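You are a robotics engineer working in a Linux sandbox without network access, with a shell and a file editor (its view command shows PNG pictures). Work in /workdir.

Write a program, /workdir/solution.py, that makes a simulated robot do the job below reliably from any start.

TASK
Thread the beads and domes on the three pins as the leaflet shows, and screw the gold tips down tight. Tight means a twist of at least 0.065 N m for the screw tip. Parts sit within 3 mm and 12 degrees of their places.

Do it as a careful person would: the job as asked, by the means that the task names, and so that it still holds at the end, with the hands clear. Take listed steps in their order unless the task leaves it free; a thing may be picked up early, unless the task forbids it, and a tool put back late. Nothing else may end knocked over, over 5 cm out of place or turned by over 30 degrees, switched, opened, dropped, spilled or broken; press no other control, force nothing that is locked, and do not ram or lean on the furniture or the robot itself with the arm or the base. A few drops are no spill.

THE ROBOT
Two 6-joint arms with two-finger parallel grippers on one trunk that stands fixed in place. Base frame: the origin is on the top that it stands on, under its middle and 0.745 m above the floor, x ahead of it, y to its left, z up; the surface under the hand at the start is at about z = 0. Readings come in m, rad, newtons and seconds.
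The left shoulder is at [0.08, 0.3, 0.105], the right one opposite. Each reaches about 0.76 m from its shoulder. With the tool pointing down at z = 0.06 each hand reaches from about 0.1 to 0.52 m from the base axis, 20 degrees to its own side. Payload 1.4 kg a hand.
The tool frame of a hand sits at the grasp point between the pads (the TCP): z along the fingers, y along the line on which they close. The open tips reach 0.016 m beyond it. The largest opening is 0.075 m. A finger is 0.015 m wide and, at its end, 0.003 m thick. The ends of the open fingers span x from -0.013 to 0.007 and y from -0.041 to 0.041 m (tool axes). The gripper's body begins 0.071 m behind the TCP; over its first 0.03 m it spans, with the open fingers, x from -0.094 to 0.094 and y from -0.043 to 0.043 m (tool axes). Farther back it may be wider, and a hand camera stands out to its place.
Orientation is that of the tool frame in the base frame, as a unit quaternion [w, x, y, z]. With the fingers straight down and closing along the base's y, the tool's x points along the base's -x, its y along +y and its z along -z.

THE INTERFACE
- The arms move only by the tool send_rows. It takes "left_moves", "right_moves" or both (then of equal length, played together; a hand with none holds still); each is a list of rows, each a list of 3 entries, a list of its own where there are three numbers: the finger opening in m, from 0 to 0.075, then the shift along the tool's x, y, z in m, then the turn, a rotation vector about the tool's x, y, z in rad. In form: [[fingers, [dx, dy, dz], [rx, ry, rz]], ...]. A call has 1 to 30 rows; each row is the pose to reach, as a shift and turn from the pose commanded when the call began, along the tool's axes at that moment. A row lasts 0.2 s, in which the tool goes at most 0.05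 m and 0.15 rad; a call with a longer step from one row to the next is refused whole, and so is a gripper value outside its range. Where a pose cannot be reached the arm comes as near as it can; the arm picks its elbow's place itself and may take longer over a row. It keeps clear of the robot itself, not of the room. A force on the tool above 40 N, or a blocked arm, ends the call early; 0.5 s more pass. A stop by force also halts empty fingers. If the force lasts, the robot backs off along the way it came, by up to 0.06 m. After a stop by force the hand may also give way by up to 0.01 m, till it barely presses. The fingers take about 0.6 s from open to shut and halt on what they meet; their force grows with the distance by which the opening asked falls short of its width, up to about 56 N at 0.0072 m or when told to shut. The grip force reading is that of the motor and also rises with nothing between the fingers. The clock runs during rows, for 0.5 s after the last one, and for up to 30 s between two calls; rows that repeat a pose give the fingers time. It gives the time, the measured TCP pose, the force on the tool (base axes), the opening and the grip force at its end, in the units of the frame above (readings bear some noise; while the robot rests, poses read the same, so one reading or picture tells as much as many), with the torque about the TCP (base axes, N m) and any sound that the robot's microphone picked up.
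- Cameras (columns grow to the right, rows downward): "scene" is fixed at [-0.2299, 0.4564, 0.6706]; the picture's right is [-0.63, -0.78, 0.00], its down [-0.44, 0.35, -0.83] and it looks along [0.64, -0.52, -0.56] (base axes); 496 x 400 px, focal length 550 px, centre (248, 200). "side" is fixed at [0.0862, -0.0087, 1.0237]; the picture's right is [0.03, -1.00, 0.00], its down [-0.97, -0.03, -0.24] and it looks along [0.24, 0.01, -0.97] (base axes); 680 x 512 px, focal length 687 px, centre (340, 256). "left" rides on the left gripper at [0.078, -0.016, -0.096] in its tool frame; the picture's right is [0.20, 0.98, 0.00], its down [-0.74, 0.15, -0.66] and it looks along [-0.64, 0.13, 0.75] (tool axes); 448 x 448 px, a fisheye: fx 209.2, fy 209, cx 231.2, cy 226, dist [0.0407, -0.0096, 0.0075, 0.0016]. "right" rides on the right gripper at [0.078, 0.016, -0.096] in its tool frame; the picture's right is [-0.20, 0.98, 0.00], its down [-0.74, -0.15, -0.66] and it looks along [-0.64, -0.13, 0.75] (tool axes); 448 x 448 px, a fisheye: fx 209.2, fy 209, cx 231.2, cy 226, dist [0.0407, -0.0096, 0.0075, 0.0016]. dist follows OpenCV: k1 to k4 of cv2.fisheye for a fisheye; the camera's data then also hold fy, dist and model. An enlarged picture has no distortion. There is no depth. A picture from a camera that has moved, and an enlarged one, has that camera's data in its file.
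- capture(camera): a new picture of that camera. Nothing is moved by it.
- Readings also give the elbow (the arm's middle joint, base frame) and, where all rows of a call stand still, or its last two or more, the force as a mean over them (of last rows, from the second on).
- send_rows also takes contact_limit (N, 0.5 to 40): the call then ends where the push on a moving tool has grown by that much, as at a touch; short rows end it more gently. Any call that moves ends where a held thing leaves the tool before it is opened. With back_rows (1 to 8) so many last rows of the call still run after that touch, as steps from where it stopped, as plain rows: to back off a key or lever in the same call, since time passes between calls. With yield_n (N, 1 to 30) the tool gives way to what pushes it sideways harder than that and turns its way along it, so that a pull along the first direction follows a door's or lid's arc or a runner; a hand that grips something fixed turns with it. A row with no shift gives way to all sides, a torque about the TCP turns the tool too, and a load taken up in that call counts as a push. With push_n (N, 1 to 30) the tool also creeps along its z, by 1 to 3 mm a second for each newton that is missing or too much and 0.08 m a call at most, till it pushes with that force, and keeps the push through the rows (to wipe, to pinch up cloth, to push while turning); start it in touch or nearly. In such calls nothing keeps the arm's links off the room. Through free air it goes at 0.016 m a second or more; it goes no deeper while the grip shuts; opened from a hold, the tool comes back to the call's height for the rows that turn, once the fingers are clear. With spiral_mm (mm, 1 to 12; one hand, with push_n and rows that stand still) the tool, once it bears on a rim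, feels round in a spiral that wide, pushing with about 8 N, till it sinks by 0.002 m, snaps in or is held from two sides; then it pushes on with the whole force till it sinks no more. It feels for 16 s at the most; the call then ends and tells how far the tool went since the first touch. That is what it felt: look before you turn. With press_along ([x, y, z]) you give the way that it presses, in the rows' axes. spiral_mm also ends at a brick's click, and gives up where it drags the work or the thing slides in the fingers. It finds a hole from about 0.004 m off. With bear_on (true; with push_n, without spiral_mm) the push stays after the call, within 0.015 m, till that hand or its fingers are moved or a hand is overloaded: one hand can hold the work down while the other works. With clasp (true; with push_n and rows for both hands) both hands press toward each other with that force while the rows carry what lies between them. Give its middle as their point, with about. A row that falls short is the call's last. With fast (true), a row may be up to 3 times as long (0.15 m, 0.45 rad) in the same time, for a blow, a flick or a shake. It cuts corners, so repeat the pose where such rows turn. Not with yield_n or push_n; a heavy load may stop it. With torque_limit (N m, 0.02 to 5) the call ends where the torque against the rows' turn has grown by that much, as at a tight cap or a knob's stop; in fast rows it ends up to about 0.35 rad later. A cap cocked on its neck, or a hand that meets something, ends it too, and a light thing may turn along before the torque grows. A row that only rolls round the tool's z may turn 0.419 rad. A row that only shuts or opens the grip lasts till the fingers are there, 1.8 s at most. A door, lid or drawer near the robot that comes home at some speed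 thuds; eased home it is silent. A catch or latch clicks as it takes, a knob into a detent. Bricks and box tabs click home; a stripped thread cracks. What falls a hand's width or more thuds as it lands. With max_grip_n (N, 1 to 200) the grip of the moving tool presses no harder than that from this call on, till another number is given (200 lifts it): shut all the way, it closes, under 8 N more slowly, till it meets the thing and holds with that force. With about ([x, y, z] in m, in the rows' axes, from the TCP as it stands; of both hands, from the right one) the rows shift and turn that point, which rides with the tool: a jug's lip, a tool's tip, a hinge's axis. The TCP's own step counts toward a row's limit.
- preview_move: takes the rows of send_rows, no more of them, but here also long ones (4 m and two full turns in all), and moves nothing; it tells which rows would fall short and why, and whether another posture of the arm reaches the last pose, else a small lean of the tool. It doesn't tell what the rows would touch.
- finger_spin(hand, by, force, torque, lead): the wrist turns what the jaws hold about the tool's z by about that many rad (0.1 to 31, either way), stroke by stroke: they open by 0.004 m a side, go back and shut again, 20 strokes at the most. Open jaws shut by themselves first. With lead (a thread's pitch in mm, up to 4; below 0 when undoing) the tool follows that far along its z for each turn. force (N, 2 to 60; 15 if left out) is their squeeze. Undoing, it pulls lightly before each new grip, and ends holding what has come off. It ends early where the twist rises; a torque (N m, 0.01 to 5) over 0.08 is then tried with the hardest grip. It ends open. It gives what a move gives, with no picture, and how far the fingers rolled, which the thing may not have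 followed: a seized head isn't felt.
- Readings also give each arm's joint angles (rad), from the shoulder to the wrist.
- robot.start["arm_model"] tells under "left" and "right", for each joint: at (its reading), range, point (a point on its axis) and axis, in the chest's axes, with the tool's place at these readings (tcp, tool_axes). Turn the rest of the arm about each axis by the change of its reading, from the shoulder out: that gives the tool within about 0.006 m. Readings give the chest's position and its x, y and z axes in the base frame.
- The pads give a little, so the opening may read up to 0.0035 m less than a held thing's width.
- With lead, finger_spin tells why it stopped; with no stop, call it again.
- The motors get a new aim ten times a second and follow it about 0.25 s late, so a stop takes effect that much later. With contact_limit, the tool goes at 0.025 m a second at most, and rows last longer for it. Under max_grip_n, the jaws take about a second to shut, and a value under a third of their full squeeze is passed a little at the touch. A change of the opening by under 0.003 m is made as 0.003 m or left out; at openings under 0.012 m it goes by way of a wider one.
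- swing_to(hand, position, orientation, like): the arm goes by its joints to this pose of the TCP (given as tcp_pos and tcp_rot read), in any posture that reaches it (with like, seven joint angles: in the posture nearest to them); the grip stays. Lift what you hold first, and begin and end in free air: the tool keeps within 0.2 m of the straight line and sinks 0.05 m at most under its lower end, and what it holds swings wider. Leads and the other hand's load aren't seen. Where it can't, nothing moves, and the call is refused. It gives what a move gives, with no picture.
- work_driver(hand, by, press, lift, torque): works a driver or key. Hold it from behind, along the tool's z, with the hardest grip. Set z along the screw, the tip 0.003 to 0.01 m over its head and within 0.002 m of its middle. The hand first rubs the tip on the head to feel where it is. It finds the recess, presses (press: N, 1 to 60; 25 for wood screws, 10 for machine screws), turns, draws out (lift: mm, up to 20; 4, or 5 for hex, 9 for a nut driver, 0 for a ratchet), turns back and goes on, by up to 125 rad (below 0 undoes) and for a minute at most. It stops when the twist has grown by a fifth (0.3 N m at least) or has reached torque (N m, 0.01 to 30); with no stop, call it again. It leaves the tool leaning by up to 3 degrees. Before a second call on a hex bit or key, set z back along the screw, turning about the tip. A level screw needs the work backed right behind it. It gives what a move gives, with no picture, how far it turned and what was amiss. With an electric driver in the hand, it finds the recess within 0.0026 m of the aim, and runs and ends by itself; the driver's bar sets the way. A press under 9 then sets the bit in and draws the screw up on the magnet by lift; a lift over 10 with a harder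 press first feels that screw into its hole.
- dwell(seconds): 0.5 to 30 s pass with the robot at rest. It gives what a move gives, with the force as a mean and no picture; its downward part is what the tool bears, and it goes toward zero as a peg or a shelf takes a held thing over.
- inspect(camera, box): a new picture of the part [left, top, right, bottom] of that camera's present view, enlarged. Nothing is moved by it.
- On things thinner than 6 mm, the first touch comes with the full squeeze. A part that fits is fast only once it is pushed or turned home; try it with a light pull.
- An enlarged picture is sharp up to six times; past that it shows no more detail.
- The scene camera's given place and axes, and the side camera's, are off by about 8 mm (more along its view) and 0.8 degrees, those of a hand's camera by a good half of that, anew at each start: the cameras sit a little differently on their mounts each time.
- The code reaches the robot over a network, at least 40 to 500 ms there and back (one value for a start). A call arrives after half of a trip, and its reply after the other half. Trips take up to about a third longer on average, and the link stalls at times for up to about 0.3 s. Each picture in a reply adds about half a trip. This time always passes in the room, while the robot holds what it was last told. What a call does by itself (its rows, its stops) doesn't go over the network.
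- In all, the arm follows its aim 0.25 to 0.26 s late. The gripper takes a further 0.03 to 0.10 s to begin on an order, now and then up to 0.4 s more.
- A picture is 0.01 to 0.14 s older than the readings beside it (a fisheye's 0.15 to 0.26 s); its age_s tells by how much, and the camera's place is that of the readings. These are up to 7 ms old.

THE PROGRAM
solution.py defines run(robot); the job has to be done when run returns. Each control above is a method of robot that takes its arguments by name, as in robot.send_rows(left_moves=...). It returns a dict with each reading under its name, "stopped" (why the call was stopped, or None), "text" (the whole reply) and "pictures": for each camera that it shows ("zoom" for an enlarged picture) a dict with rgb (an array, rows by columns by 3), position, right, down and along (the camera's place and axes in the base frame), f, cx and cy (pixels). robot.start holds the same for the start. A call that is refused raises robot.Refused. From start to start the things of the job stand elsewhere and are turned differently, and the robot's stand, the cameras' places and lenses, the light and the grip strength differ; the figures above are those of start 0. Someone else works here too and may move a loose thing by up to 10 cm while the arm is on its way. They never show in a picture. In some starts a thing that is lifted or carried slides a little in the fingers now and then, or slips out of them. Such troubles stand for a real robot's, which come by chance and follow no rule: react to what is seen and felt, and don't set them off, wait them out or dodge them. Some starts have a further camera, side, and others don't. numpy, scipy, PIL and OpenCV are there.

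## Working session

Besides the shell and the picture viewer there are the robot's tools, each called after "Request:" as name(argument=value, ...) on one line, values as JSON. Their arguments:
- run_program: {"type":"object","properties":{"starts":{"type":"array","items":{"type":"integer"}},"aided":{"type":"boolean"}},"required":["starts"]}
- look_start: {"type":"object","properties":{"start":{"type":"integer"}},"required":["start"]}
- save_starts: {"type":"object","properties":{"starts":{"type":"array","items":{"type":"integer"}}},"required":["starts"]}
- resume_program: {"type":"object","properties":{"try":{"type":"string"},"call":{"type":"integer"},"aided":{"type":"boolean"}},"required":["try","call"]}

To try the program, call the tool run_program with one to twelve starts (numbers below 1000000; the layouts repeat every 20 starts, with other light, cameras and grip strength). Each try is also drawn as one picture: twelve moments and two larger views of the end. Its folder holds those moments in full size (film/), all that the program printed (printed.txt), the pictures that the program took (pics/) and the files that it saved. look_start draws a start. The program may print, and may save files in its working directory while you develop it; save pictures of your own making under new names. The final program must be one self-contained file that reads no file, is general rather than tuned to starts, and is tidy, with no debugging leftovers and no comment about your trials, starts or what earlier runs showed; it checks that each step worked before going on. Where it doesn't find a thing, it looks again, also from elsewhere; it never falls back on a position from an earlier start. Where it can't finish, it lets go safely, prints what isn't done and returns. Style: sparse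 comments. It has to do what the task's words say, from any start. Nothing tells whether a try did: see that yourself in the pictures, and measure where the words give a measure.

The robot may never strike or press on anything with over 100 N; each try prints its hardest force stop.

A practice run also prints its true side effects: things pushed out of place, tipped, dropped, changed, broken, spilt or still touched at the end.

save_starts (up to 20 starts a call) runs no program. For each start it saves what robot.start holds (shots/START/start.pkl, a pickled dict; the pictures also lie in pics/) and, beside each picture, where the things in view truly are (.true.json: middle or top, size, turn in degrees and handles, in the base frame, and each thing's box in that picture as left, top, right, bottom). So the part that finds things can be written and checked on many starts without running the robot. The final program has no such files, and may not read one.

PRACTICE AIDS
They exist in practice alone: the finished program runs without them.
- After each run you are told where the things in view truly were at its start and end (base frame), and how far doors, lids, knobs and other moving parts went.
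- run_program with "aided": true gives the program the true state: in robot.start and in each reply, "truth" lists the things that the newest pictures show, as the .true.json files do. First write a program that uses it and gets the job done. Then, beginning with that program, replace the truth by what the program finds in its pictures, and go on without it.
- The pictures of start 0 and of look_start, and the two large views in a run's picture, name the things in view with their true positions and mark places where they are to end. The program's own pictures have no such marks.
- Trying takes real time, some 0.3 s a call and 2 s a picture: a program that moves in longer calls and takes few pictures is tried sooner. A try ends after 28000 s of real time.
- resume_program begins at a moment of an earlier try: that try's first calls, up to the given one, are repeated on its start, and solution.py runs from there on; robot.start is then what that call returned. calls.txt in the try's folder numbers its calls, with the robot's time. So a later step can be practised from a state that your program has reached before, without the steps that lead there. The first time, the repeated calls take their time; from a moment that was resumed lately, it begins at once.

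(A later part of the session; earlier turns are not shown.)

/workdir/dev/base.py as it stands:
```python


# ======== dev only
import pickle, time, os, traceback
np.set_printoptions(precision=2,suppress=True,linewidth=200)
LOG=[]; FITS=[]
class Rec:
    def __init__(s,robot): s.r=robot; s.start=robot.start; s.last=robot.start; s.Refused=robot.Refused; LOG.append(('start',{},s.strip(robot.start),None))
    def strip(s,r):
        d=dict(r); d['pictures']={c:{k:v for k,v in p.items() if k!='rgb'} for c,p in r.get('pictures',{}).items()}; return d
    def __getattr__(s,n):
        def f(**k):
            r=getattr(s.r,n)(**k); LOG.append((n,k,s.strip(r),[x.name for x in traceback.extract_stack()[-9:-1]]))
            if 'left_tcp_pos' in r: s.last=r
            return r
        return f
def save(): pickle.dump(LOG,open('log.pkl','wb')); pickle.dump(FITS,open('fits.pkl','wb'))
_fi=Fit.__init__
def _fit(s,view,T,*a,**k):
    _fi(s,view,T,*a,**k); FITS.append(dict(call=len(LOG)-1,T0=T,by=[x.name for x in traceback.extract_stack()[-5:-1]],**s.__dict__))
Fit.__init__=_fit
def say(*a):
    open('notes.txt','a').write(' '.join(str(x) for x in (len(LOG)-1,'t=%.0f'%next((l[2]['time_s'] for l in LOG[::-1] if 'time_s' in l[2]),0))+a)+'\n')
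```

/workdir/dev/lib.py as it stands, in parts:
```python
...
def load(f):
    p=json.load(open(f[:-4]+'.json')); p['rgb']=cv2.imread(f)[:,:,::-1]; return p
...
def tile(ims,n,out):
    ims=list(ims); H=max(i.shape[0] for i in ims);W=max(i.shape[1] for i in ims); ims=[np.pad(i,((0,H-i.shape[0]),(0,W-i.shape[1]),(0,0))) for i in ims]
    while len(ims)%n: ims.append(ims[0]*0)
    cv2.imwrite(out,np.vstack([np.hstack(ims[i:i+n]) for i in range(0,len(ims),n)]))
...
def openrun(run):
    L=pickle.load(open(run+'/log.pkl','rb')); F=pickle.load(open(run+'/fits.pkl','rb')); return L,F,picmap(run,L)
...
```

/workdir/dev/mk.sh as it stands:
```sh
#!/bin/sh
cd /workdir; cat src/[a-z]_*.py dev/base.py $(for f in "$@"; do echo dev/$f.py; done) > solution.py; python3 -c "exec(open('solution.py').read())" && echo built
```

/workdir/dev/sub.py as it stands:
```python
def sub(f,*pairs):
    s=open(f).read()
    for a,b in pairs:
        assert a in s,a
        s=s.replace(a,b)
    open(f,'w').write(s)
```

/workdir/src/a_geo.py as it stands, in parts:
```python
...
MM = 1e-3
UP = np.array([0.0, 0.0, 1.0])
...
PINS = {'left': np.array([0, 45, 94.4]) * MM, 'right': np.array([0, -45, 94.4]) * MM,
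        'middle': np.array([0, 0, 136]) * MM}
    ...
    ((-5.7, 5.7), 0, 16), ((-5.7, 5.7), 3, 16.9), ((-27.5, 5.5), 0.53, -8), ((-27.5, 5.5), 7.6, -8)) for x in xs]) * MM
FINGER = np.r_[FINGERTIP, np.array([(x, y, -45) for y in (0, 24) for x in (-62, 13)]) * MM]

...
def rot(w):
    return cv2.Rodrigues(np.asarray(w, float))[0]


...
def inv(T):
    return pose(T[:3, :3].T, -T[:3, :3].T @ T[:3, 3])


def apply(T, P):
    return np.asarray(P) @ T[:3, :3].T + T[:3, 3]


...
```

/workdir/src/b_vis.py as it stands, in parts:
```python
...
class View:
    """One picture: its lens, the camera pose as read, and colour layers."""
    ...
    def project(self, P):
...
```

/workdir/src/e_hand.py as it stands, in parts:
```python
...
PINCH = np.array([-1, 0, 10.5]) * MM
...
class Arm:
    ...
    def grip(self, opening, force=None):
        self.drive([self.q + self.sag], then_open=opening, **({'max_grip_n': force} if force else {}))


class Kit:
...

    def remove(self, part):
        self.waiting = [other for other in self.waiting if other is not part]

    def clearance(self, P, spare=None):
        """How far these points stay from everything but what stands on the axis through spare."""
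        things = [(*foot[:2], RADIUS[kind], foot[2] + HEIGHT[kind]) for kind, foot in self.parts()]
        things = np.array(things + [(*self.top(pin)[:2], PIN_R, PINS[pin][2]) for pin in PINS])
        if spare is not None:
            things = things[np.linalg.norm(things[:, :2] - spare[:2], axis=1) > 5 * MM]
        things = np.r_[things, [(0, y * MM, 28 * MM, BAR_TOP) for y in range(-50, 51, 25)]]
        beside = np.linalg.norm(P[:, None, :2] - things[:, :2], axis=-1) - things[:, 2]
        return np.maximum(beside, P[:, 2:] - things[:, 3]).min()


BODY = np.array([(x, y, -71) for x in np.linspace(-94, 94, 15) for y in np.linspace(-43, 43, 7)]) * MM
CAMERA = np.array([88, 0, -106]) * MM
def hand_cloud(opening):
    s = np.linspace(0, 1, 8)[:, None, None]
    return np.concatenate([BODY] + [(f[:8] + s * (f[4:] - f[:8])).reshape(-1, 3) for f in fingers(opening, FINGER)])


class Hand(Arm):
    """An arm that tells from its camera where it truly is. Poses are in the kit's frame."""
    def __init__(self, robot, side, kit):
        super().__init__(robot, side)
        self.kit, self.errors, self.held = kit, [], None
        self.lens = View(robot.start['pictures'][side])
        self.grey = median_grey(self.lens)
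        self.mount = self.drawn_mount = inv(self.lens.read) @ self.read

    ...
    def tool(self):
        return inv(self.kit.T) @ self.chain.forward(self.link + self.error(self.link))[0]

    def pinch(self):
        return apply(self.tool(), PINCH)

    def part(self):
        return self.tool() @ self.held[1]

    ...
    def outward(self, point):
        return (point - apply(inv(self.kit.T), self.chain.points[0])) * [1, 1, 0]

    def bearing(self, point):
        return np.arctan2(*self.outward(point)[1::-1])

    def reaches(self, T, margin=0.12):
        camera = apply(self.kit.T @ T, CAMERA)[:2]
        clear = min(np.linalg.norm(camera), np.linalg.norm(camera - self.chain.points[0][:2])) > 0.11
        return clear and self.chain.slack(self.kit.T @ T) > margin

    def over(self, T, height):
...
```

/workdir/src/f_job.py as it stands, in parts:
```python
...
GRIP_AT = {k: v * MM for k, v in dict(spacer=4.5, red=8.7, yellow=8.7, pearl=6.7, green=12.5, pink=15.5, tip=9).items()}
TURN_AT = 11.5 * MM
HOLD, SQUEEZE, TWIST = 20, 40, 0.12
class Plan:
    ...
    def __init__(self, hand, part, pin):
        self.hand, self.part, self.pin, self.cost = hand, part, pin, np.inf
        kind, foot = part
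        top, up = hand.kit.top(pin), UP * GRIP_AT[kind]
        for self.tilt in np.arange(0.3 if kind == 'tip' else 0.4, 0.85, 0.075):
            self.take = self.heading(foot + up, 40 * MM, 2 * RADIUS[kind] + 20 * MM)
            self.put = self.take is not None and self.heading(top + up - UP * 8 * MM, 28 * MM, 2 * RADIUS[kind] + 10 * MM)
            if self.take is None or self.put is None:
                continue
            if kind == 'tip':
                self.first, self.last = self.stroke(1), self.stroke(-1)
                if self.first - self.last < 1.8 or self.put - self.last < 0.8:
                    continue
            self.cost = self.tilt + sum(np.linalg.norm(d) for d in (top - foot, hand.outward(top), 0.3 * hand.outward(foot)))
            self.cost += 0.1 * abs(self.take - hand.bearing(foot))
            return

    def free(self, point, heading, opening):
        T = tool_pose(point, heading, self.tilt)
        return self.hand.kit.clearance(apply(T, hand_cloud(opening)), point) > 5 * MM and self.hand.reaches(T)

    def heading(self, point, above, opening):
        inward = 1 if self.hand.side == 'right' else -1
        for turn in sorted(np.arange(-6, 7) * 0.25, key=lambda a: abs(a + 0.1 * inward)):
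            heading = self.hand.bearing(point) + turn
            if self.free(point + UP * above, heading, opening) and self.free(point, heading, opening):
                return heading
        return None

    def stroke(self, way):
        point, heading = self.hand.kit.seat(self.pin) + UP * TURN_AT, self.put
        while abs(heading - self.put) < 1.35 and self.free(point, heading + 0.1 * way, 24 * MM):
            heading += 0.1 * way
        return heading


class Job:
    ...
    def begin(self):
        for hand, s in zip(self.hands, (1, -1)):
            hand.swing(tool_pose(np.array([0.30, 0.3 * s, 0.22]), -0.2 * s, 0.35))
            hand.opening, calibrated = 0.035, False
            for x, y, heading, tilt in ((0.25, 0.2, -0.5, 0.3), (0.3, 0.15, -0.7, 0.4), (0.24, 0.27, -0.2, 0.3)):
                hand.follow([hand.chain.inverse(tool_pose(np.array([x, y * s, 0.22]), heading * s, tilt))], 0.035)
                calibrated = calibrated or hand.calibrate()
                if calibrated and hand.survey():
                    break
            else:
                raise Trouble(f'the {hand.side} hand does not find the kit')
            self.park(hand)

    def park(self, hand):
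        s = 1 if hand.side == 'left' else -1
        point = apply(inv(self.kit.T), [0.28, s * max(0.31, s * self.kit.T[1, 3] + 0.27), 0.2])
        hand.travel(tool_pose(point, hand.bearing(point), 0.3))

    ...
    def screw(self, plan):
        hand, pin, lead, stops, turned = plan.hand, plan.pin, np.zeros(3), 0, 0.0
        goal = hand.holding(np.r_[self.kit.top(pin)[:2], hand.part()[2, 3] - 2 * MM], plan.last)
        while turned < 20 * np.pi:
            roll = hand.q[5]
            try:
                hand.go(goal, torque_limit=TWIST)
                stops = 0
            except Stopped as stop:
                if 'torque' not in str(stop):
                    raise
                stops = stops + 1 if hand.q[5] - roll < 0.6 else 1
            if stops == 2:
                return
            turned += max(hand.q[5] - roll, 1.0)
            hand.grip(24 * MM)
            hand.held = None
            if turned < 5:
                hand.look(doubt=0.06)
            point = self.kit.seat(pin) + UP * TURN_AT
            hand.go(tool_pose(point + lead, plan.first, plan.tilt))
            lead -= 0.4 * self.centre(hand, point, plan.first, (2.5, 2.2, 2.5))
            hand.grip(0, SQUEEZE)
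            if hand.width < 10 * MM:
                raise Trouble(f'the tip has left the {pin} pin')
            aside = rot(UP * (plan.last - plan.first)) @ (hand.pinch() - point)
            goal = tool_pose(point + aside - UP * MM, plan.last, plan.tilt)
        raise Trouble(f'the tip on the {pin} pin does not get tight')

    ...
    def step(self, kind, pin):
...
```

```bash
cd /workdir && python3 - <<'E'
exec(open('dev/sub.py').read())
sub('src/e_hand.py',
('''        self.kit, self.errors, self.held = kit, [], None
''','''        self.kit, self.errors, self.held, self.sign = kit, [], None, 1 if side == 'left' else -1
'''),
('''        clear = min(np.linalg.norm(camera), np.linalg.norm(camera - self.chain.points[0][:2])) > 0.11
''','''        clear = min(np.linalg.norm(camera), np.linalg.norm(camera - self.chain.points[0][:2])) > 0.11
        clear &= self.sign * ((self.kit.T @ T)[1, 3] - self.kit.beside(-self.sign)[1]) > 0.19
'''),
('''    def remove(self, part):''','''    def beside(self, sign):
        """Where a hand waits, in the base frame."""
        return np.array([0.28, sign * max(0.31, sign * self.T[1, 3] + 0.27), 0.2])

    def remove(self, part):'''))
sub('src/f_job.py',
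('''        s = 1 if hand.side == 'left' else -1
        point = apply(inv(self.kit.T), [0.28, s * max(0.31, s * self.kit.T[1, 3] + 0.27), 0.2])
''','''        point = apply(inv(self.kit.T), self.kit.beside(hand.sign))
'''),
('''        for hand, s in zip(self.hands, (1, -1)):
''','''        for hand in self.hands:
            s = hand.sign
'''),
('''        inward = 1 if self.hand.side == 'right' else -1
''',''),("abs(a + 0.1 * inward)","abs(a - 0.1 * self.hand.sign)"),
("0.85, 0.075):","0.75, 0.075):"),
('''                if self.first - self.last < 1.8 or self.put - self.last < 0.8:
                    continue
            self.cost = self.tilt + sum(np.linalg.norm(d) for d in (top - foot, hand.outward(top), 0.3 * hand.outward(foot)))
            self.cost += 0.1 * abs(self.take - hand.bearing(foot))
''','''                if self.first - self.last < 1.15 or self.put - self.last < 0.55:
                    continue
            self.cost = self.tilt + sum(np.linalg.norm(d) for d in (top - foot, hand.outward(top), 0.6 * hand.outward(foot)))
            self.cost += 0.1 * abs(self.take - hand.bearing(foot)) + (0.4 / (self.first - self.last) if kind == 'tip' else 0)
'''),
("def free(self, point, heading, opening):","def free(self, point, heading, opening, margin=0.12):"),("self.hand.reaches(T)","self.hand.reaches(T, margin)"),
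("heading + 0.1 * way, 24 * MM)","heading + 0.1 * way, 24 * MM, 0.07)"))
sub('src/e_hand.py',("def reaches(self, T, margin=0.12)","def reaches(self, T, margin)"))
E
python3 dev/t18.py
```

```text
0 [ 0.36 -0.02] 1s l0 | r3 | r6 | l4 | l9 | r10 | r14 [1.4 -1.1] | r12 t0.38 p-0.25 [0.0 -1.2] ^39 | l1 | r7 | r8 | l5 | l2 | l11 | r13 [1.1 -1.1]
1 [0.34 0.  ] 1s l0 | r3 | r6 | l4 | l9 | r10 | r14 [1.4 -1.2] | r12 t0.53 p-0.25 [0.1 -1.1] ^39 | l1 | r7 | r8 | l5 | l2 h0.25 | l11 | r13 [1.1 -1.1]
2 [ 0.34 -0.06] 1s l0 | r3 | r6 | l4 | l9 | r10 | r14 [1.4 -1.1] | r12 p-0.25 [0.0 -1.4] ^39 | l1 | r7 | r8 | r5 | l2 | l11 | r13 [1.3 -1.3]
3 [ 0.31 -0.02] 1s l0 | r3 | r6 | l4 | l9 | r10 | r12 p-0.25 [1.4 -1.1] | no tip is within reach
4 [ 0.29 -0.04] 1s l0 | r3 h-0.50 | r6 | l4 | l9 | r10 | r12 p-0.25 [1.4 -1.1] | no tip is within reach
5 [0.28 0.04] 1s l0 h0.25 | r3 | r6 | l4 | l9 | r10 | r14 h-0.50 [1.4 -1.4] | no tip is within reach
6 [0.27 0.02] 1s l0 h0.25 | r3 | r6 | l4 | l9 | r10 | r14 h-0.50 p-0.25 [1.4 -1.2] | no tip is within reach
7 [ 0.23 -0.03] 1s l0 | r3 h-0.75 | r6 h-0.25 | l4 | l9 | r10 | r12 [1.4 -1.4] | no tip is within reach
8 [ 0.24 -0.05] 1s l0 | r3 h-0.75 | r6 h-0.25 | l4 | l9 | r10 | r12 p-0.25 [1.4 -1.1] | no tip is within reach
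9 [ 0.26 -0.02] 1s l0 | r3 h-0.50 | r6 | l4 | l9 | r10 | r12 p-0.25 [1.4 -1.1] | no tip is within reach
10 [0.34 0.14] 6s l0 h0.50 | l3 p0.25 | l4 p0.25 ^39 | l5 | l9 | l10 h0.50 p-0.25 | r14 t0.38 [1.0 -1.0] | l12 [1.0 -1.4] ^39 | l1 h0.50 | l7 | l8 | l6 h0.75 | l2 h0.50 | l11 | l13 t0.38 [1.4 -1.4]
11 [ 0.26 -0.02] 1s l0 | r3 h-0.50 | r6 | l4 | l9 | r10 | r12 p-0.25 [1.4 -1.2] | no tip is within reach
12 [ 0.26 -0.01] 1s l0 | r3 h-0.25 | r6 | l4 | l9 | r10 | r12 [1.4 -1.4] | no tip is within reach
13 [ 0.26 -0.04] 1s l0 | r3 h-0.50 | r6 | l4 | l9 | r10 | r12 p-0.25 [1.4 -1.0] | r14 t0.53 h-0.75 p-0.50 [0.2 -1.1] ^39 | l1 h0.25 | r7 h-0.25 | r8 h-0.50 | l5 | l2 h0.75 | l11 | r13 [1.4 -1.4]
14 [ 0.27 -0.03] 1s l0 | r3 h-0.50 | r6 | l4 | l9 | r10 | r12 [1.4 -1.3] | r14 t0.53 h-0.75 p-0.50 [0.2 -1.1] ^39 | l1 h0.50 | r7 | r8 | l5 | l2 h0.75 | l11 | r13 [1.4 -1.4]
15 [ 0.29 -0.03] 1s l0 | r3 | r6 | l4 | l9 | r10 | r12 [1.4 -1.3] | r14 t0.53 h-0.75 p-0.25 [0.0 -1.3] ^39 | l1 | r7 | r8 | l5 | l2 h0.50 | l11 | r13 [1.4 -1.4]
16 [ 0.3  -0.01] 1s l0 | r3 | r6 | l4 | l9 | r10 | r14 h-0.25 [1.4 -1.2] | r12 t0.45 p-0.25 [0.0 -1.3] ^39 | l1 h0.25 | r7 | r8 | l5 | l2 h0.50 | l11 | r13 [1.3 -1.3]
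17 [0.34 0.13] 5s l0 h0.50 | l3 p0.25 | l4 p0.25 ^39 | l5 | l9 | l10 h0.50 p-0.25 | r14 p-0.25 [1.2 -0.7] | l12 [1.1 -1.4] ^39 | l1 h0.50 | l7 | l8 | l6 h0.75 | l2 h0.50 | l11 | l13 t0.45 [1.4 -1.4]
18 [ 0.32 -0.06] 1s r3 p-0.25 ^39 | r0 ^39 | r6 | l4 | l9 | r10 | r14 h-0.50 [1.4 -1.1] | r12 t0.38 p-0.25 [0.0 -1.4] ^39 | l1 | r7 | r8 | l5 | l2 | l11 | r13 [1.4 -1.4]
19 [0.34 0.02] 1s l0 | r3 | r6 | l4 | l9 | r10 | r14 [1.4 -1.2] | r12 t0.60 p-0.25 [0.1 -1.1] ^39 | l1 | r7 | r8 | l5 | l2 h0.50 | l11 | r13 [1.0 -1.0]
```

```bash
cd /workdir && for r in 003_start0 004_start0 005_start6 006_start6 007_start6; do echo $r $(ls runs/$r/pics/*.png | xargs -n1 basename | tr '\n' ' ' | sed 's/.png//g' | cut -c1-500); done; rm -f viz/a.png; python3 - <<'E'
exec(open('dev/lib.py').read())
L,F,PM=openrun('runs/016_start0'); S=pickle.load(open('runs/013_start0/state299.pkl','rb'))
ims=[]
for c in (17,28):
    v=View(load(PM[c])); k=1.6; im=cv2.resize((255*(v.rgb[:,:,::-1]/255)**0.6).astype(np.uint8),None,fx=k,fy=k,interpolation=cv2.INTER_CUBIC)
    for u in v.project(apply(S['mount'],hand_cloud(0.024)[len(BODY):])): cv2.circle(im,tuple(int(x) for x in ((u+0.5)*k-0.5)*16),20,(0,255,0),-1,cv2.LINE_AA,4)
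    ims.append(im)
tile(ims,2,'viz/a.png')
E
```

```text
003_start0
004_start0
005_start6
006_start6
007_start6ls: cannot access 'runs/003_start0/pics/*.png': No such file or directory
basename: missing operand
Try 'basename --help' for more information.
ls: cannot access 'runs/004_start0/pics/*.png': No such file or directory
basename: missing operand
Try 'basename --help' for more information.
ls: cannot access 'runs/005_start6/pics/*.png': No such file or directory
basename: missing operand
Try 'basename --help' for more information.
ls: cannot access 'runs/006_start6/pics/*.png': No such file or directory
basename: missing operand
Try 'basename --help' for more information.
ls: cannot access 'runs/007_start6/pics/*.png': No such file or directory
basename: missing operand
Try 'basename --help' for more information.
```

View /workdir/viz/a.png

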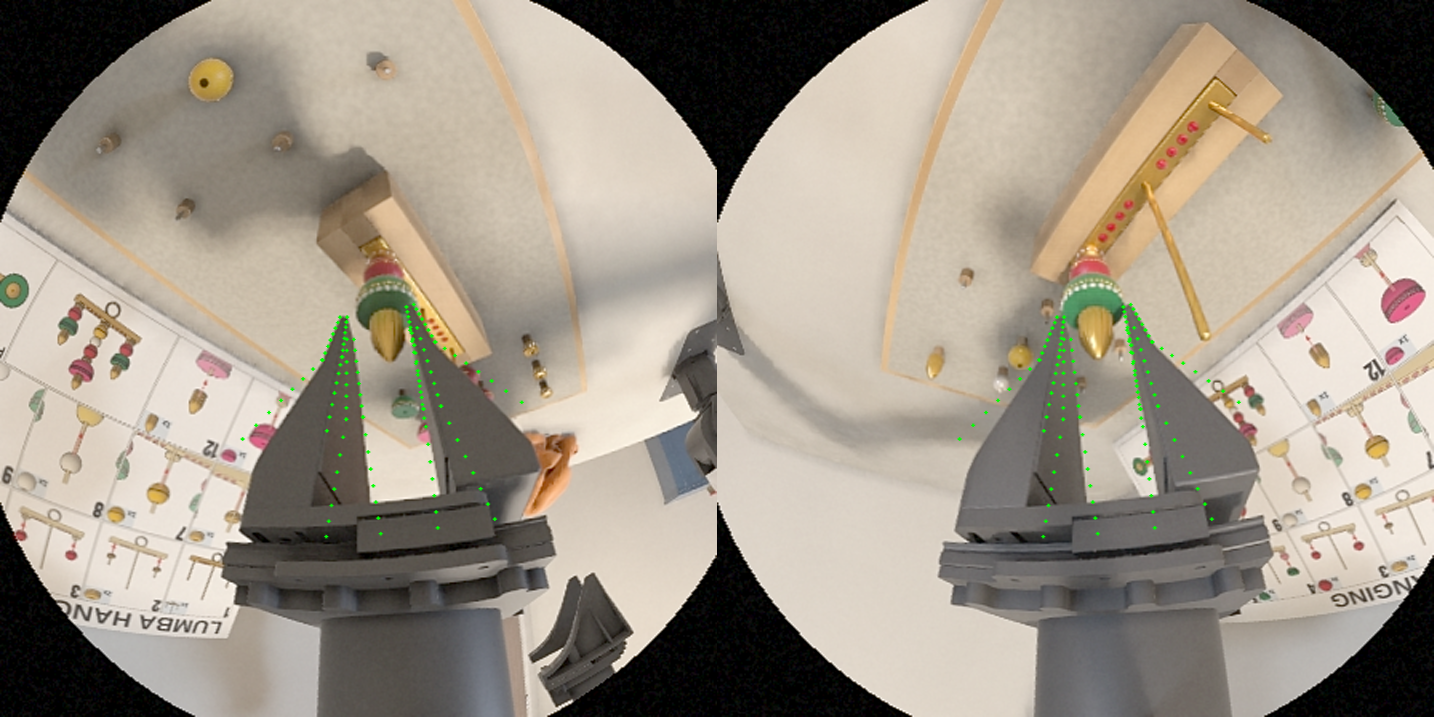

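```bash
cd /workdir && python3 - <<'E'
exec(open('dev/lib.py').read())
L,F,PM=openrun('runs/016_start0'); S=pickle.load(open('runs/013_start0/state299.pkl','rb'))
v=View(load(PM[17])); C=inv(S['mount']); w=0.0235/2
def ray(p): return C[:3,:3]@v.ray((np.array(p)+0.5)/1.6-0.5)
def ony(p,y): d=ray(p); return C[:3,3]+d*(y-C[1,3])/d[1]
pts=[]
for p in [(343,330),(335,380),(325,430),(312,505)]: pts.append(ony(p,-w)); print('inner near',pts[-1]*1e3)
for p in [(358,400),(370,500)]: print('inner far',ony(p,-w)*1e3)
for x0,sl in ((5.5,0),(5.5,0.2),(5.5,0.4)):
  print(sl)
  for p in [(325,368),(290,418),(255,470),(242,525),(440,355),(490,412),(537,470),(525,515)]:
    d=ray(p); t=np.linspace(0.03,0.2,2000); P=C[:3,3]+d*t[:,None]; f=P[:,0]-(x0*MM+sl*np.minimum(P[:,2]+0.008,0)); k=np.argmin(np.abs(f)); print('   outer',p,P[k]*1e3,'thick %.1f'%((abs(P[k,1])-w)*1e3))
E
```

```text
inner near [  8.68 -11.75   2.86]
inner near [ 11.23 -11.75 -25.44]
inner near [ 14.65 -11.75 -46.18]
inner near [ 17.53 -11.75 -67.19]
inner far [-16.68 -11.75  -8.48]
inner far [-39.33 -11.75 -39.59]
0
   outer (325, 368) [  5.49 -17.84 -12.72] thick 6.1
   outer (290, 418) [  5.52 -26.84 -32.94] thick 15.1
   outer (255, 470) [  5.47 -34.51 -50.42] thick 22.8
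   outer (242, 525) [  5.53 -34.7  -66.67] thick 22.9
   outer (440, 355) [  5.48  20.09 -15.07] thick 8.3
   outer (490, 412) [  5.47  29.64 -40.57] thick 17.9
   outer (537, 470) [  5.53  36.5  -59.84] thick 24.8
   outer (525, 515) [  5.5   30.85 -70.  ] thick 19.1
0.2
   outer (325, 368) [  4.75 -18.16 -11.85] thick 6.4
   outer (290, 418) [  1.28 -29.18 -29.19] thick 17.4
   outer (255, 470) [ -2.06 -39.47 -45.65] thick 27.7
   outer (242, 525) [ -5.36 -41.91 -62.29] thick 30.2
   outer (440, 355) [  4.36  20.22 -13.8 ] thick 8.5
   outer (490, 412) [ -0.14  31.06 -36.23] thick 19.3
   outer (537, 470) [ -3.91  39.81 -55.12] thick 28.1
   outer (525, 515) [ -6.07  33.97 -65.89] thick 22.2
0.4
   outer (325, 368) [  4.21 -18.38 -11.22] thick 6.6
   outer (290, 418) [ -1.84 -30.89 -26.44] thick 19.1
   outer (255, 470) [ -8.03 -43.39 -41.87] thick 31.6
   outer (242, 525) [-14.7  -48.09 -58.52] thick 36.3
   outer (440, 355) [  3.57  20.31 -12.91] thick 8.6
   outer (490, 412) [ -4.42  32.15 -32.91] thick 20.4
   outer (537, 470) [-11.75  42.56 -51.2 ] thick 30.8
   outer (525, 515) [-16.24  36.72 -62.27] thick 25.0
```

```bash
cd /workdir && python3 - <<'E'
exec(open('dev/sub.py').read())
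sub('src/a_geo.py',("for y in (0, 24) for x in (-62, 13)]","for y in (0.5, 19) for x in (-62, 10.5)]"))
sub('src/e_hand.py',("return np.maximum(beside, P[:, 2:] - things[:, 3]).min()","return np.hypot(np.maximum(beside, 0), np.maximum(P[:, 2:] - things[:, 3], 0)).min()"))
sub('src/f_job.py',("heading + 0.1 * way, 24 * MM, 0.07)","heading + 0.1 * way, LOOSE, 0.07)"),("hand.grip(24 * MM)","hand.grip(LOOSE)"),("TURN_AT = 11.5 * MM","TURN_AT, LOOSE = 11.5 * MM, 22 * MM"))
E
python3 dev/t18.py
```

```text
0 [ 0.36 -0.02] 1s l0 | r3 | r6 | l4 | l9 | r10 | r14 [1.4 -1.4] | r12 [1.4 -1.4] ^39 | l1 | r7 | r8 | l5 | l2 | l11 | r13 [1.1 -1.1]
1 [0.34 0.  ] 1s l0 | r3 | r6 | l4 | l9 | r10 | r14 [1.4 -1.4] | r12 [1.3 -1.3] ^39 | l1 | r7 | r8 | l5 | l2 h0.25 | l11 | r13 [1.1 -1.1]
2 [ 0.34 -0.06] 1s l0 | r3 | r6 | l4 | l9 | r10 | r14 [1.4 -1.4] | r12 [1.4 -1.4] ^39 | l1 | r7 | r8 | r5 | l2 | l11 | r13 [1.3 -1.3]
3 [ 0.31 -0.02] 1s l0 | r3 | r6 | l4 | l9 | r10 | r12 [1.4 -1.4] | r14 h-0.75 [1.4 -1.4] ^39 | l1 | r7 | r8 | l5 | l2 | l11 | r13 [1.3 -1.3]
4 [ 0.29 -0.04] 1s l0 | r3 h-0.50 | r6 | l4 | l9 | r10 | r12 [1.4 -1.4] | r14 h-0.75 [1.4 -1.4] ^39 | l1 | r7 | r8 h-0.50 | l5 | l2 | l11 | r13 [1.4 -1.4]
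5 [0.28 0.04] 1s l0 h0.25 | r3 | r6 | l4 | l9 | r10 | r14 h-0.50 [1.4 -1.4] | r12 [1.3 -1.3] ^39 | l1 h0.50 | r7 | r8 | l5 | l2 h0.75 | l11 | r13 [1.2 -1.2]
6 [0.27 0.02] 1s l0 h0.25 | r3 | r6 | l4 | l9 | r10 | r14 h-0.50 [1.4 -1.4] | r12 [1.4 -1.4] ^39 | l1 h0.75 | r7 | r8 | l5 | l2 h0.75 | l11 | r13 [1.3 -1.3]
7 [ 0.23 -0.03] 1s l0 | r3 h-0.75 | r6 h-0.25 | l4 | l9 | r10 | r12 [1.4 -1.4] | r13 [1.4 -1.4] ^39 | l1 h0.50 | r7 h-0.50 | r8 h-0.75 | l5 | l2 h0.75 | l11 | r14 h-1.00 [1.4 -1.4]
8 [ 0.24 -0.05] 1s l0 | r3 h-0.75 | r6 h-0.25 | l4 | l9 | r10 | r12 [1.4 -1.4] | r14 h-1.00 [1.4 -1.4] ^39 | r1 | r7 h-0.50 | r8 h-0.75 | l5 | l2 h0.75 | l11 | r13 [1.4 -1.4]
9 [ 0.26 -0.02] 1s l0 | r3 h-0.50 | r6 | l4 | l9 | r10 | r12 [1.4 -1.4] | r14 h-0.75 [1.4 -1.4] ^39 | l1 h0.50 | r7 | r8 h-0.50 | l5 | l2 h0.75 | l11 | r13 [1.4 -1.4]
10 [0.34 0.14] 5s l0 h0.50 | l3 p0.25 | l4 p0.25 ^39 | l5 | l9 | l10 h0.50 p0.25 | l14 [1.4 -1.4] | l12 [1.4 -1.4] ^39 | l1 h0.50 | l7 | l8 | l6 h0.50 | l2 h0.50 | l11 | l13 t0.38 [1.4 -1.4]
11 [ 0.26 -0.02] 1s l0 | r3 h-0.50 | r6 | l4 | l9 | r10 | r12 [1.4 -1.4] | r14 h-0.75 [1.4 -1.4] ^39 | l1 h0.50 | r7 | r8 h-0.50 | l5 | l2 h0.75 | l11 | r13 [1.4 -1.4]
12 [ 0.26 -0.01] 1s l0 | r3 h-0.25 | r6 | l4 | l9 | r10 | r12 [1.4 -1.4] | r14 h-0.75 [1.4 -1.4] ^39 | l1 h0.50 | r7 h-0.25 | r8 h-0.50 | l5 | l2 h0.75 | l11 | r13 [1.4 -1.4]
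13 [ 0.26 -0.04] 1s l0 | r3 h-0.50 | r6 | l4 | l9 | r10 | r12 [1.4 -1.4] | r14 h-0.75 [1.4 -1.4] ^39 | l1 h0.25 | r7 h-0.25 | r8 h-0.50 | l5 | l2 h0.75 | l11 | r13 [1.4 -1.4]
14 [ 0.27 -0.03] 1s l0 | r3 h-0.50 | r6 | l4 | l9 | r10 | r12 [1.4 -1.4] | r14 h-0.75 [1.4 -1.4] ^39 | l1 h0.50 | r7 | r8 | l5 | l2 h0.75 | l11 | r13 [1.4 -1.4]
15 [ 0.29 -0.03] 1s l0 | r3 | r6 | l4 | l9 | r10 | r12 [1.4 -1.4] | r14 h-0.75 [1.4 -1.4] ^39 | l1 | r7 | r8 | l5 | l2 h0.50 | l11 | r13 [1.4 -1.4]
16 [ 0.3  -0.01] 1s l0 | r3 | r6 | l4 | l9 | r10 | r14 h-0.25 [1.4 -1.4] | r12 [1.4 -1.4] ^39 | l1 h0.25 | r7 | r8 | l5 | l2 h0.50 | l11 | r13 [1.3 -1.3]
17 [0.34 0.13] 4s l0 h0.50 | l3 p0.25 | l4 p0.25 ^39 | l5 | l9 | l10 h0.50 p0.25 | l14 [1.4 -1.4] | l12 [1.4 -1.4] ^39 | l1 h0.50 | l7 | l8 | l6 h0.50 | l2 h0.50 | l11 | l13 t0.45 [1.4 -1.4]
18 [ 0.32 -0.06] 1s r3 p-0.25 ^39 | r0 ^39 | r6 | l4 | l9 | r10 | r14 h-0.50 [1.4 -1.4] | r12 [1.4 -1.4] ^39 | l1 | r7 | r8 | l5 | l2 | l11 | r13 [1.4 -1.4]
19 [0.34 0.02] 1s l0 | r3 | r6 | l4 | l9 | r10 | r14 [1.4 -1.4] | r12 [1.2 -1.2] ^39 | l1 | r7 | r8 | l5 | l2 h0.50 | l11 | r13 [1.0 -1.0]
```

```bash
cd /workdir && python3 - <<'E'
exec(open('dev/sub.py').read())
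sub('src/e_hand.py',("[(x, y, -71) for x","[(x, y, -61) for x"))
sub('src/f_job.py',('''            self.cost += 0.1 * abs(self.take - hand.bearing(foot)) + (0.4 / (self.first - self.last) if kind == 'tip' else 0)
''','''            self.cost += 0.1 * abs(self.take - hand.bearing(foot)) + 0.3 * (foot[1] * PINS[pin][1] < 0)
            self.cost += 0.4 / (self.first - self.last) if kind == 'tip' else 0
'''))
E
python3 dev/t18.py 10 17 18 8
cat > dev/log.py <<'E'
def fq(): return '%.2f/%d'%(FITS[-1]['share'],FITS[-1]['count'])
def mm(v): return '['+' '.join('%.1f'%x for x in np.asarray(v)*1e3)+']'
def heldinfo(h):
    k,T=h.held; return '%s %s w %.1f'%(mm(apply(T,UP*GRIP_AT[k])-PINCH),mm(np.degrees(np.arcsin(T[:2,2]))/1e3),h.width*1e3)
def truth(): return next((l[2]['truth'] for l in LOG[::-1] if l[2].get('truth')),[])
def tru(zmin=0.085):
    return ' '.join('%s%s y%d t%d'%(t['name'][:6],t['centre'],t['yaw'],t['tilt']) for t in truth() if 'yaw' in t and (t['centre'][2]>zmin or t['name']=='lumba bar'))
def head(h): T=h.tool(); return np.arctan2(-T[1,0],-T[0,0])
def wrap(cls,name,after):
    f=getattr(cls,name)
    def g(s,*a,**k):
        r=f(s,*a,**k); after(s,r,*a,**k); return r
    setattr(cls,name,g)
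_look=Hand.look
def look(s,*a,**k):
    p=s.pinch()
    try: return _look(s,*a,**k)
    finally:
        d=s.pinch()-p; FITS[-1].update(tool=s.tool(),held=s.held,kslid=s.kit.slid.copy(),K=s.kit.T,side=s.side,mount=s.mount,width=s.width,waiting=list(s.kit.waiting),stacks={k:list(v) for k,v in s.kit.stacks.items()})
        if np.linalg.norm(d)>6*MM or FITS[-1]['share']<0.6: say('  ! look jump',mm(d),fq())
Hand.look=look
_ch=Hand.check_held
def check_held(s,*a,**k):
    b=heldinfo(s); T0=s.held[1]
    try: _ch(s,*a,**k)
    finally:
        FITS[-1].update(held0=T0,held=s.held,mount=s.mount,width=s.width)
        if not a or np.abs(s.held[1]-T0)[:3,3].max()>0.5*MM or FITS[-1]['share']<0.7: say('  held',b,'->',heldinfo(s),fq())
Hand.check_held=check_held
wrap(Hand,'sees',lambda s,r,v,kind,foot: say('  sees',kind,'%.2f'%r))
wrap(Hand,'shift',lambda s,r,by,tol: say('  shift',mm(rot(-UP*head(s))@by)))
wrap(Hand,'calibrate',lambda s,r: say('calib',s.side,fq()))
wrap(Hand,'survey',lambda s,r: say('survey',s.side,r,s.kit.T is not None and mm(s.kit.T[:2,3])))
wrap(Job,'plan',lambda s,p,*a: say('PLAN',*a,p.hand.side,mm(p.part[1]),'tilt %.2f'%p.tilt,'slid %.1f'%(s.kit.slid[1]*1e3)))
wrap(Job,'gap',lambda s,g,h,pin: say('  gap',mm(rot(-UP*head(h))@g),'lean',mm(np.degrees(h.part()[:2,2])/1e3),'%.2f/%d'%(FITS[-2]['share'],FITS[-2]['count']),fq()))
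def _note(s,r,reply):
    t=[l for l in reply.get('text','').split('\n') if not l.startswith(('left_','right_','chest','time_s','left joints','right joints'))]
    if t and LOG[-1][0]!='start': say('  TEXT',' | '.join(t)[:300])
wrap(Arm,'note',_note)
def run(robot):
    rb=Rec(robot); job=Job(rb)
    try:
        job.begin()
        for kind,pin in STEPS: job.step(kind,pin); save()
        job.park(job.active)
    except Exception:
        say(traceback.format_exc()[-900:]); print('FAILED',kind,pin)
        rb.dwell(seconds=2); rb.capture(camera=job.active.side); rb.capture(camera='scene')
    save()
E
echo "STEPS=LEAFLET" > dev/all.py; echo "STEPS=[s for s in LEAFLET if s[0]!='tip']" > dev/beads.py; dev/mk.sh log beads; df -h /workdir | tail -1; du -sh runs
```

```text
10 [0.34 0.14] 4s l0 h0.50 | l3 p0.25 | l6 p0.25 | l4 | l9 | l10 h0.50 p0.25 | l14 [1.4 -1.4] | l12 [1.4 -1.4] ^39 | l1 h0.50 | l7 | l8 | l5 | l2 h0.50 | l11 | l13 t0.38 [1.4 -1.4]
17 [0.34 0.13] 4s l0 h0.50 | l3 p0.25 | l6 p0.25 | l4 | l9 | l10 h0.50 p0.25 | l14 [1.4 -1.4] | l12 [1.4 -1.4] ^39 | l1 h0.50 | l7 | l8 | l5 | l2 h0.50 | l11 | l13 t0.45 [1.4 -1.4]
18 [ 0.32 -0.06] 1s l0 | r3 | r6 | l4 | l9 | r10 | r14 h-0.50 [1.4 -1.4] | r12 [1.4 -1.4] ^39 | l1 | r7 | r8 | l5 | l2 | l11 | r13 [1.4 -1.4]
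8 [ 0.24 -0.05] 1s l0 | r3 h-0.75 | r6 h-0.25 | l4 | l9 | r10 | r12 [1.4 -1.4] | r14 h-1.00 [1.4 -1.4] ^39 | r1 | r7 h-0.50 | r8 h-0.75 | l5 | l2 h0.75 | l11 | r13 [1.4 -1.4]
built
/dev/vda        252G  1.8G   80G   3% /
319M	runs
```

```bash
cd /workdir && python3 - <<'E'
exec(open('dev/sub.py').read())
sub('src/e_hand.py',("for x in np.linspace(-94, 94, 15) for y in np.linspace(-43, 43, 7)]","for x in range(-98, 99, 7) for y in range(-49, 50, 7)]"))
E
python3 dev/t18.py 10 17 0 8 19; dev/mk.sh log beads
```

```text
10 [0.34 0.14] 4s l0 h0.50 | l3 p0.25 | l6 h0.50 p0.25 | l4 | l9 | l10 h0.75 p0.25 | l14 [1.4 -1.4] | l12 [1.4 -1.4] ^39 | l1 h0.50 | l7 h0.25 | l8 | l5 | l2 h0.50 | l11 | l13 t0.38 [1.4 -1.4]
17 [0.34 0.13] 5s l0 h0.50 | l3 p0.25 | l6 h0.50 p0.25 | l4 | l9 | l10 h0.75 p0.25 | l14 [1.4 -1.4] | l12 [1.4 -1.4] ^39 | l1 h0.50 | l7 h0.25 | l8 | l5 | l2 h0.50 | l11 | l13 t0.45 [1.4 -1.4]
0 [ 0.36 -0.02] 2s l0 | r3 | r6 | l4 | l9 | r10 | r14 [1.4 -1.4] | r12 [1.4 -1.4] ^39 | l1 | r7 | r8 | l5 | l2 | l11 | r13 [1.1 -1.1]
8 [ 0.24 -0.05] 2s l0 | r3 h-0.75 | r6 h-0.25 | l4 | l9 | r10 | r12 [1.4 -1.4] | r14 h-1.00 [1.4 -1.4] ^39 | r1 | r7 h-0.50 | r8 h-0.75 | l5 | l2 h0.75 | l11 | r13 [1.4 -1.4]
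19 [0.34 0.02] 2s l0 | r3 | r6 | l4 | l9 | r10 | r14 [1.4 -1.4] | r12 [1.2 -1.2] ^39 | l1 | r7 | r8 | l5 | l2 h0.50 | l11 | r13 [1.0 -1.0]
built
```

```bash
cd /workdir && echo "STEPS=[('spacer','left'),('pearl','middle'),('pink','middle')]" > dev/few.py; dev/mk.sh log few
```

```text
built
```

Request:
run_program(starts=[7,10], aided=true)

```text
start 7: the program ran to its end; ended at 126 s after 94 calls; force stops 0; side effects: none; picture: runs/018_start7/film.png
truly, at the start (base frame, m): spacer bead middle [0.187, 0.088, 0.023], turned -93.0 degrees; silk bead middle [0.247, 0.085, 0.028], turned -93.0 degrees; small dome middle [0.318, 0.092, 0.027], turned -93.0 degrees; spacer bead middle [0.189, 0.133, 0.023], turned -93.0 degrees; silk bead middle [0.249, 0.13, 0.028], turned -93.0 degrees; small dome middle [0.306, -0.158, 0.027], turned -93.0 degrees; spacer bead middle [0.192, 0.178, 0.023], turned -93.0 degrees; silk bead middle [0.234, -0.19, 0.028], turned -93.0 degrees; pearl bead middle [0.232, -0.235, 0.026], turned -93.0 degrees; silk bead middle [0.236, -0.145, 0.028], turned -93.0 degrees; spacer bead middle [0.176, -0.142, 0.023], turned -93.0 degrees; large dome middle [0.321, 0.157, 0.028], turned -93.0 degrees; screw tip middle [0.303, -0.218, 0.03], turned -93.0 degrees; screw tip middle [0.3, -0.263, 0.03], turned -93.0 degrees; screw tip middle [0.172, -0.232, 0.03], turned -93.0 degrees; orange t-shirt middle [0.276, 0.408, 0.032], its own corners (two of the hem, then the upper outer ends) [[0.197, 0.408, 0.001], [0.269, 0.412, 0.001], [0.32, 0.307, 0.001], [0.225, 0.488, 0.001]], the middle of its top edge [0.358, 0.382, 0.005], 20% lying open
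truly, at the end (base frame, m): spacer bead middle [0.234, 0.016, 0.05], turned -92.0 degrees; silk bead middle [0.247, 0.085, 0.028], turned -93.0 degrees; small dome middle [0.318, 0.092, 0.027], turned -93.0 degrees; spacer bead middle [0.19, 0.133, 0.023], turned -93.0 degrees; silk bead middle [0.249, 0.13, 0.028], turned -93.0 degrees; small dome middle [0.306, -0.158, 0.027], turned -93.0 degrees; spacer bead middle [0.192, 0.178, 0.023], turned -93.0 degrees; silk bead middle [0.234, -0.19, 0.028], turned -93.0 degrees; pearl bead middle [0.232, -0.029, 0.053], turned -16.0 degrees; silk bead middle [0.236, -0.145, 0.028], turned -93.0 degrees; spacer bead middle [0.176, -0.142, 0.023], turned -93.0 degrees; large dome middle [0.232, -0.029, 0.068], turned -128.0 degrees; screw tip middle [0.303, -0.218, 0.03], turned -93.0 degrees; screw tip middle [0.3, -0.263, 0.03], turned -93.0 degrees; screw tip middle [0.172, -0.232, 0.03], turned -93.0 degrees; orange t-shirt middle [0.276, 0.408, 0.032], its own corners (two of the hem, then the upper outer ends) [[0.197, 0.408, 0.001], [0.269, 0.412, 0.001], [0.32, 0.307, 0.001], [0.225, 0.488, 0.001]], the middle of its top edge [0.358, 0.382, 0.005], 20% lying open

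start 10: the program ran to its end; ended at 138 s after 88 calls; force stops 0; side effects: none; picture: runs/018_start10/film.png
truly, at the start (base frame, m): spacer bead middle [0.275, 0.247, 0.023], turned -84.0 degrees; silk bead middle [0.334, 0.253, 0.028], turned -84.0 degrees; small dome middle [0.403, 0.27, 0.027], turned -84.0 degrees; spacer bead middle [0.27, 0.292, 0.023], turned -84.0 degrees; silk bead middle [0.33, 0.298, 0.028], turned -84.0 degrees; small dome middle [0.428, 0.021, 0.027], turned -84.0 degrees; spacer bead middle [0.266, 0.337, 0.023], turned -84.0 degrees; silk bead middle [0.362, -0.021, 0.028], turned -84.0 degrees; pearl bead middle [0.366, -0.065, 0.026], turned -84.0 degrees; silk bead middle [0.357, 0.024, 0.028], turned -84.0 degrees; spacer bead middle [0.297, 0.018, 0.023], turned -84.0 degrees; large dome middle [0.397, 0.335, 0.028], turned -84.0 degrees; screw tip middle [0.434, -0.038, 0.03], turned -84.0 degrees; screw tip middle [0.438, -0.083, 0.03], turned -84.0 degrees; screw tip middle [0.306, -0.071, 0.03], turned -84.0 degrees; lumba bar middle [0.336, 0.138, 0.076], turned -84.0 degrees
truly, at the end (base frame, m): spacer bead middle [0.331, 0.183, 0.05], turned -122.0 degrees; silk bead middle [0.334, 0.253, 0.028], turned -84.0 degrees; small dome middle [0.403, 0.27, 0.027], turned -84.0 degrees; spacer bead middle [0.27, 0.292, 0.023], turned -84.0 degrees; silk bead middle [0.33, 0.298, 0.028], turned -84.0 degrees; small dome middle [0.428, 0.021, 0.027], turned -84.0 degrees; spacer bead middle [0.266, 0.337, 0.023], turned -84.0 degrees; silk bead middle [0.362, -0.021, 0.028], turned -84.0 degrees; pearl bead middle [0.336, 0.138, 0.053], turned -85.0 degrees; silk bead middle [0.357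, 0.024, 0.028], turned -84.0 degrees; spacer bead middle [0.297, 0.018, 0.023], turned -84.0 degrees; large dome middle [0.336, 0.138, 0.068], turned -121.0 degrees; screw tip middle [0.434, -0.038, 0.03], turned -84.0 degrees; screw tip middle [0.438, -0.083, 0.03], turned -84.0 degrees; screw tip middle [0.306, -0.071, 0.03], turned -84.0 degrees; orange t-shirt middle [0.315, 0.577, 0.032], its own corners (two of the hem, then the upper outer ends) [[0.237, 0.565, 0.001], [0.308, 0.58, 0.001], [0.374, 0.484, 0.001], [0.253, 0.648, 0.001]], the middle of its top edge [0.401, 0.563, 0.005], 20% lying open
```

```bash
cd /workdir; cat runs/018_*/notes.txt | cut -c1-220
```

```text
3 t=4 calib left 0.82/164
4 t=4 survey left True [335.8 137.4]
8 t=13 calib right 0.79/150
9 t=13 survey right True [335.8 137.4]
10 t=18 PLAN spacer left left [-50.0 115.0 19.0] tilt 0.40 slid -0.1
12 t=22   sees spacer 0.83
18 t=31   held [-0.3 0.1 0.2] [-22.7 -0.0] w 12.5 -> [-0.3 -0.1 0.1] [-22.3 0.0] w 12.5 0.99/72
22 t=38   gap [-0.0 0.4 6.1] lean [0.1 -0.7] 0.92/354 0.95/41
24 t=41   gap [-0.7 0.3 -8.9] lean [2.8 -2.2] 0.89/248 1.00/51
27 t=45   sees spacer 0.67
27 t=45 PLAN pearl middle left [10.0 -205.0 19.0] tilt 0.40 slid 0.0
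29 t=50   ! look jump [6.0 0.9 -5.5] 0.91/243
29 t=50   sees pearl 0.59
37 t=62   shift [0.7 -0.3 2.3]
39 t=64   shift [0.1 1.2 -0.8]
46 t=72   held [0.2 0.0 0.8] [-22.9 -0.1] w 14.0 -> [0.2 0.0 0.7] [-23.5 -0.1] w 14.0 0.78/110
50 t=79   gap [-0.8 -0.2 7.1] lean [-0.4 0.6] 0.92/479 0.73/45
52 t=83   held [0.0 0.0 0.9] [-23.0 -0.1] w 14.0 -> [-0.0 0.0 1.0] [-23.9 -0.1] w 14.0 0.62/43
52 t=83   gap [0.6 -0.2 -7.4] lean [2.5 -1.7] 0.88/431 0.62/43
55 t=87   sees pearl 0.96
55 t=87 PLAN pink middle left [80.0 190.0 19.0] tilt 0.40 slid 0.0
57 t=91   sees pink 0.89
62 t=99   shift [-0.7 1.5 -1.3]
67 t=106   held [0.4 0.7 0.5] [-22.9 0.1] w 33.1 -> [-0.5 0.0 1.1] [-23.3 -0.4] w 33.1 0.78/192
71 t=113   gap [0.6 0.0 6.6] lean [-0.0 0.1] 0.91/414 0.90/107
75 t=119   shift [-1.1 -0.0 -0.6]
76 t=119   gap [-0.9 1.6 6.3] lean [-0.1 -0.4] 0.91/415 0.87/104
78 t=122   shift [0.3 -1.6 -0.3]
79 t=122   gap [-0.8 -0.9 6.3] lean [0.4 0.0] 0.90/413 0.93/113
81 t=126   shift [0.2 0.9 -0.3]
82 t=126   gap [-0.8 0.5 6.3] lean [0.1 -0.3] 0.90/414 0.87/105
84 t=129   gap [1.0 0.5 -7.7] lean [2.0 -1.9] 0.90/397 0.92/120
87 t=133   sees pink 0.84
3 t=3 calib left 0.88/169
4 t=3 survey left True [240.6 -29.6]
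8 t=11 calib right 0.92/170
9 t=11 survey right True [240.6 -29.6]
10 t=15 PLAN spacer left left [-50.0 115.0 19.0] tilt 0.40 slid 0.0
12 t=20   ! look jump [4.9 2.5 -3.9] 0.84/266
12 t=20   sees spacer 0.82
16 t=24   shift [0.7 -3.3 0.5]
18 t=26   shift [0.5 1.2 0.5]
23 t=32   held [-0.7 -0.0 -0.1] [-22.7 -0.8] w 12.4 -> [-0.8 0.0 -0.2] [-23.6 -0.9] w 12.4 0.80/53
34 t=42   gap [0.7 0.4 8.4] lean [-0.7 1.3] 0.86/415 1.00/40
37 t=46   shift [-0.5 -0.4 -2.4]
38 t=46   gap [0.1 -0.5 6.6] lean [-0.1 1.1] 0.86/416 1.00/40
40 t=48   gap [-0.6 -0.4 -7.6] lean [1.3 -0.7] 0.79/274 1.00/49
43 t=52   sees spacer 0.80
44 t=56 PLAN pearl middle right [10.0 -205.0 19.0] tilt 0.40 slid -0.1
46 t=60   ! look jump [6.3 0.5 -4.0] 0.94/283
46 t=60   sees pearl 0.77
49 t=63   shift [-0.5 -1.4 -1.6]
54 t=69   held [-0.7 -0.2 -1.3] [-22.6 -0.9] w 13.8 -> [-0.9 -0.1 -1.1] [-22.4 -1.0] w 13.8 0.61/76
56 t=74   ! look jump [-2.6 -9.4 0.6] 0.93/469
58 t=76   held [-0.9 -0.1 -1.1] [-22.4 -1.0] w 13.8 -> [-0.8 -0.1 -1.1] [-22.4 -1.0] w 13.8 0.55/33
58 t=76   gap [0.7 -0.5 6.2] lean [0.1 -0.1] 0.87/456 0.55/33
64 t=84   shift [-1.3 0.5 -0.2]
65 t=84   held [-0.8 -0.1 -1.1] [-22.4 -1.0] w 13.8 -> [-0.8 -0.1 -1.1] [-22.8 -1.1] w 13.8 0.60/36
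65 t=84   gap [-0.8 1.9 5.9] lean [1.2 0.2] 0.87/459 0.60/36
67 t=86   shift [0.2 -1.9 0.0]
68 t=86   held [-0.8 -0.1 -1.1] [-22.8 -1.1] w 13.8 -> [-0.8 -0.1 -1.1] [-22.9 -1.1] w 13.8 0.59/34
68 t=86   gap [-0.6 -0.3 6.1] lean [0.7 0.6] 0.87/459 0.59/34
70 t=90   held [-0.8 -0.1 -1.1] [-22.9 -1.1] w 13.8 -> [-0.8 -0.0 -1.3] [-23.2 -0.9] w 13.8 0.67/44
70 t=90   gap [0.5 -0.3 -8.3] lean [2.0 3.3] 0.86/433 0.67/44
73 t=93   sees pearl 0.74
74 t=97 PLAN pink middle left [80.0 190.0 19.0] tilt 0.40 slid -0.1
76 t=100   sees pink 0.91
79 t=104   shift [0.5 -1.6 -1.5]
84 t=110   held [-1.2 -0.2 -0.8] [-22.9 -0.5] w 32.8 -> [-1.8 0.1 -0.5] [-23.1 -0.6] w 32.8 0.75/179
88 t=116   gap [-0.8 -0.6 5.6] lean [0.0 -0.6] 0.92/397 0.91/105
90 t=119   gap [0.3 -0.5 -7.1] lean [1.1 -2.2] 0.89/374 0.88/113
93 t=122   sees pink 0.77
```

```bash
cd /workdir && dev/mk.sh log all
```

```text
built
```

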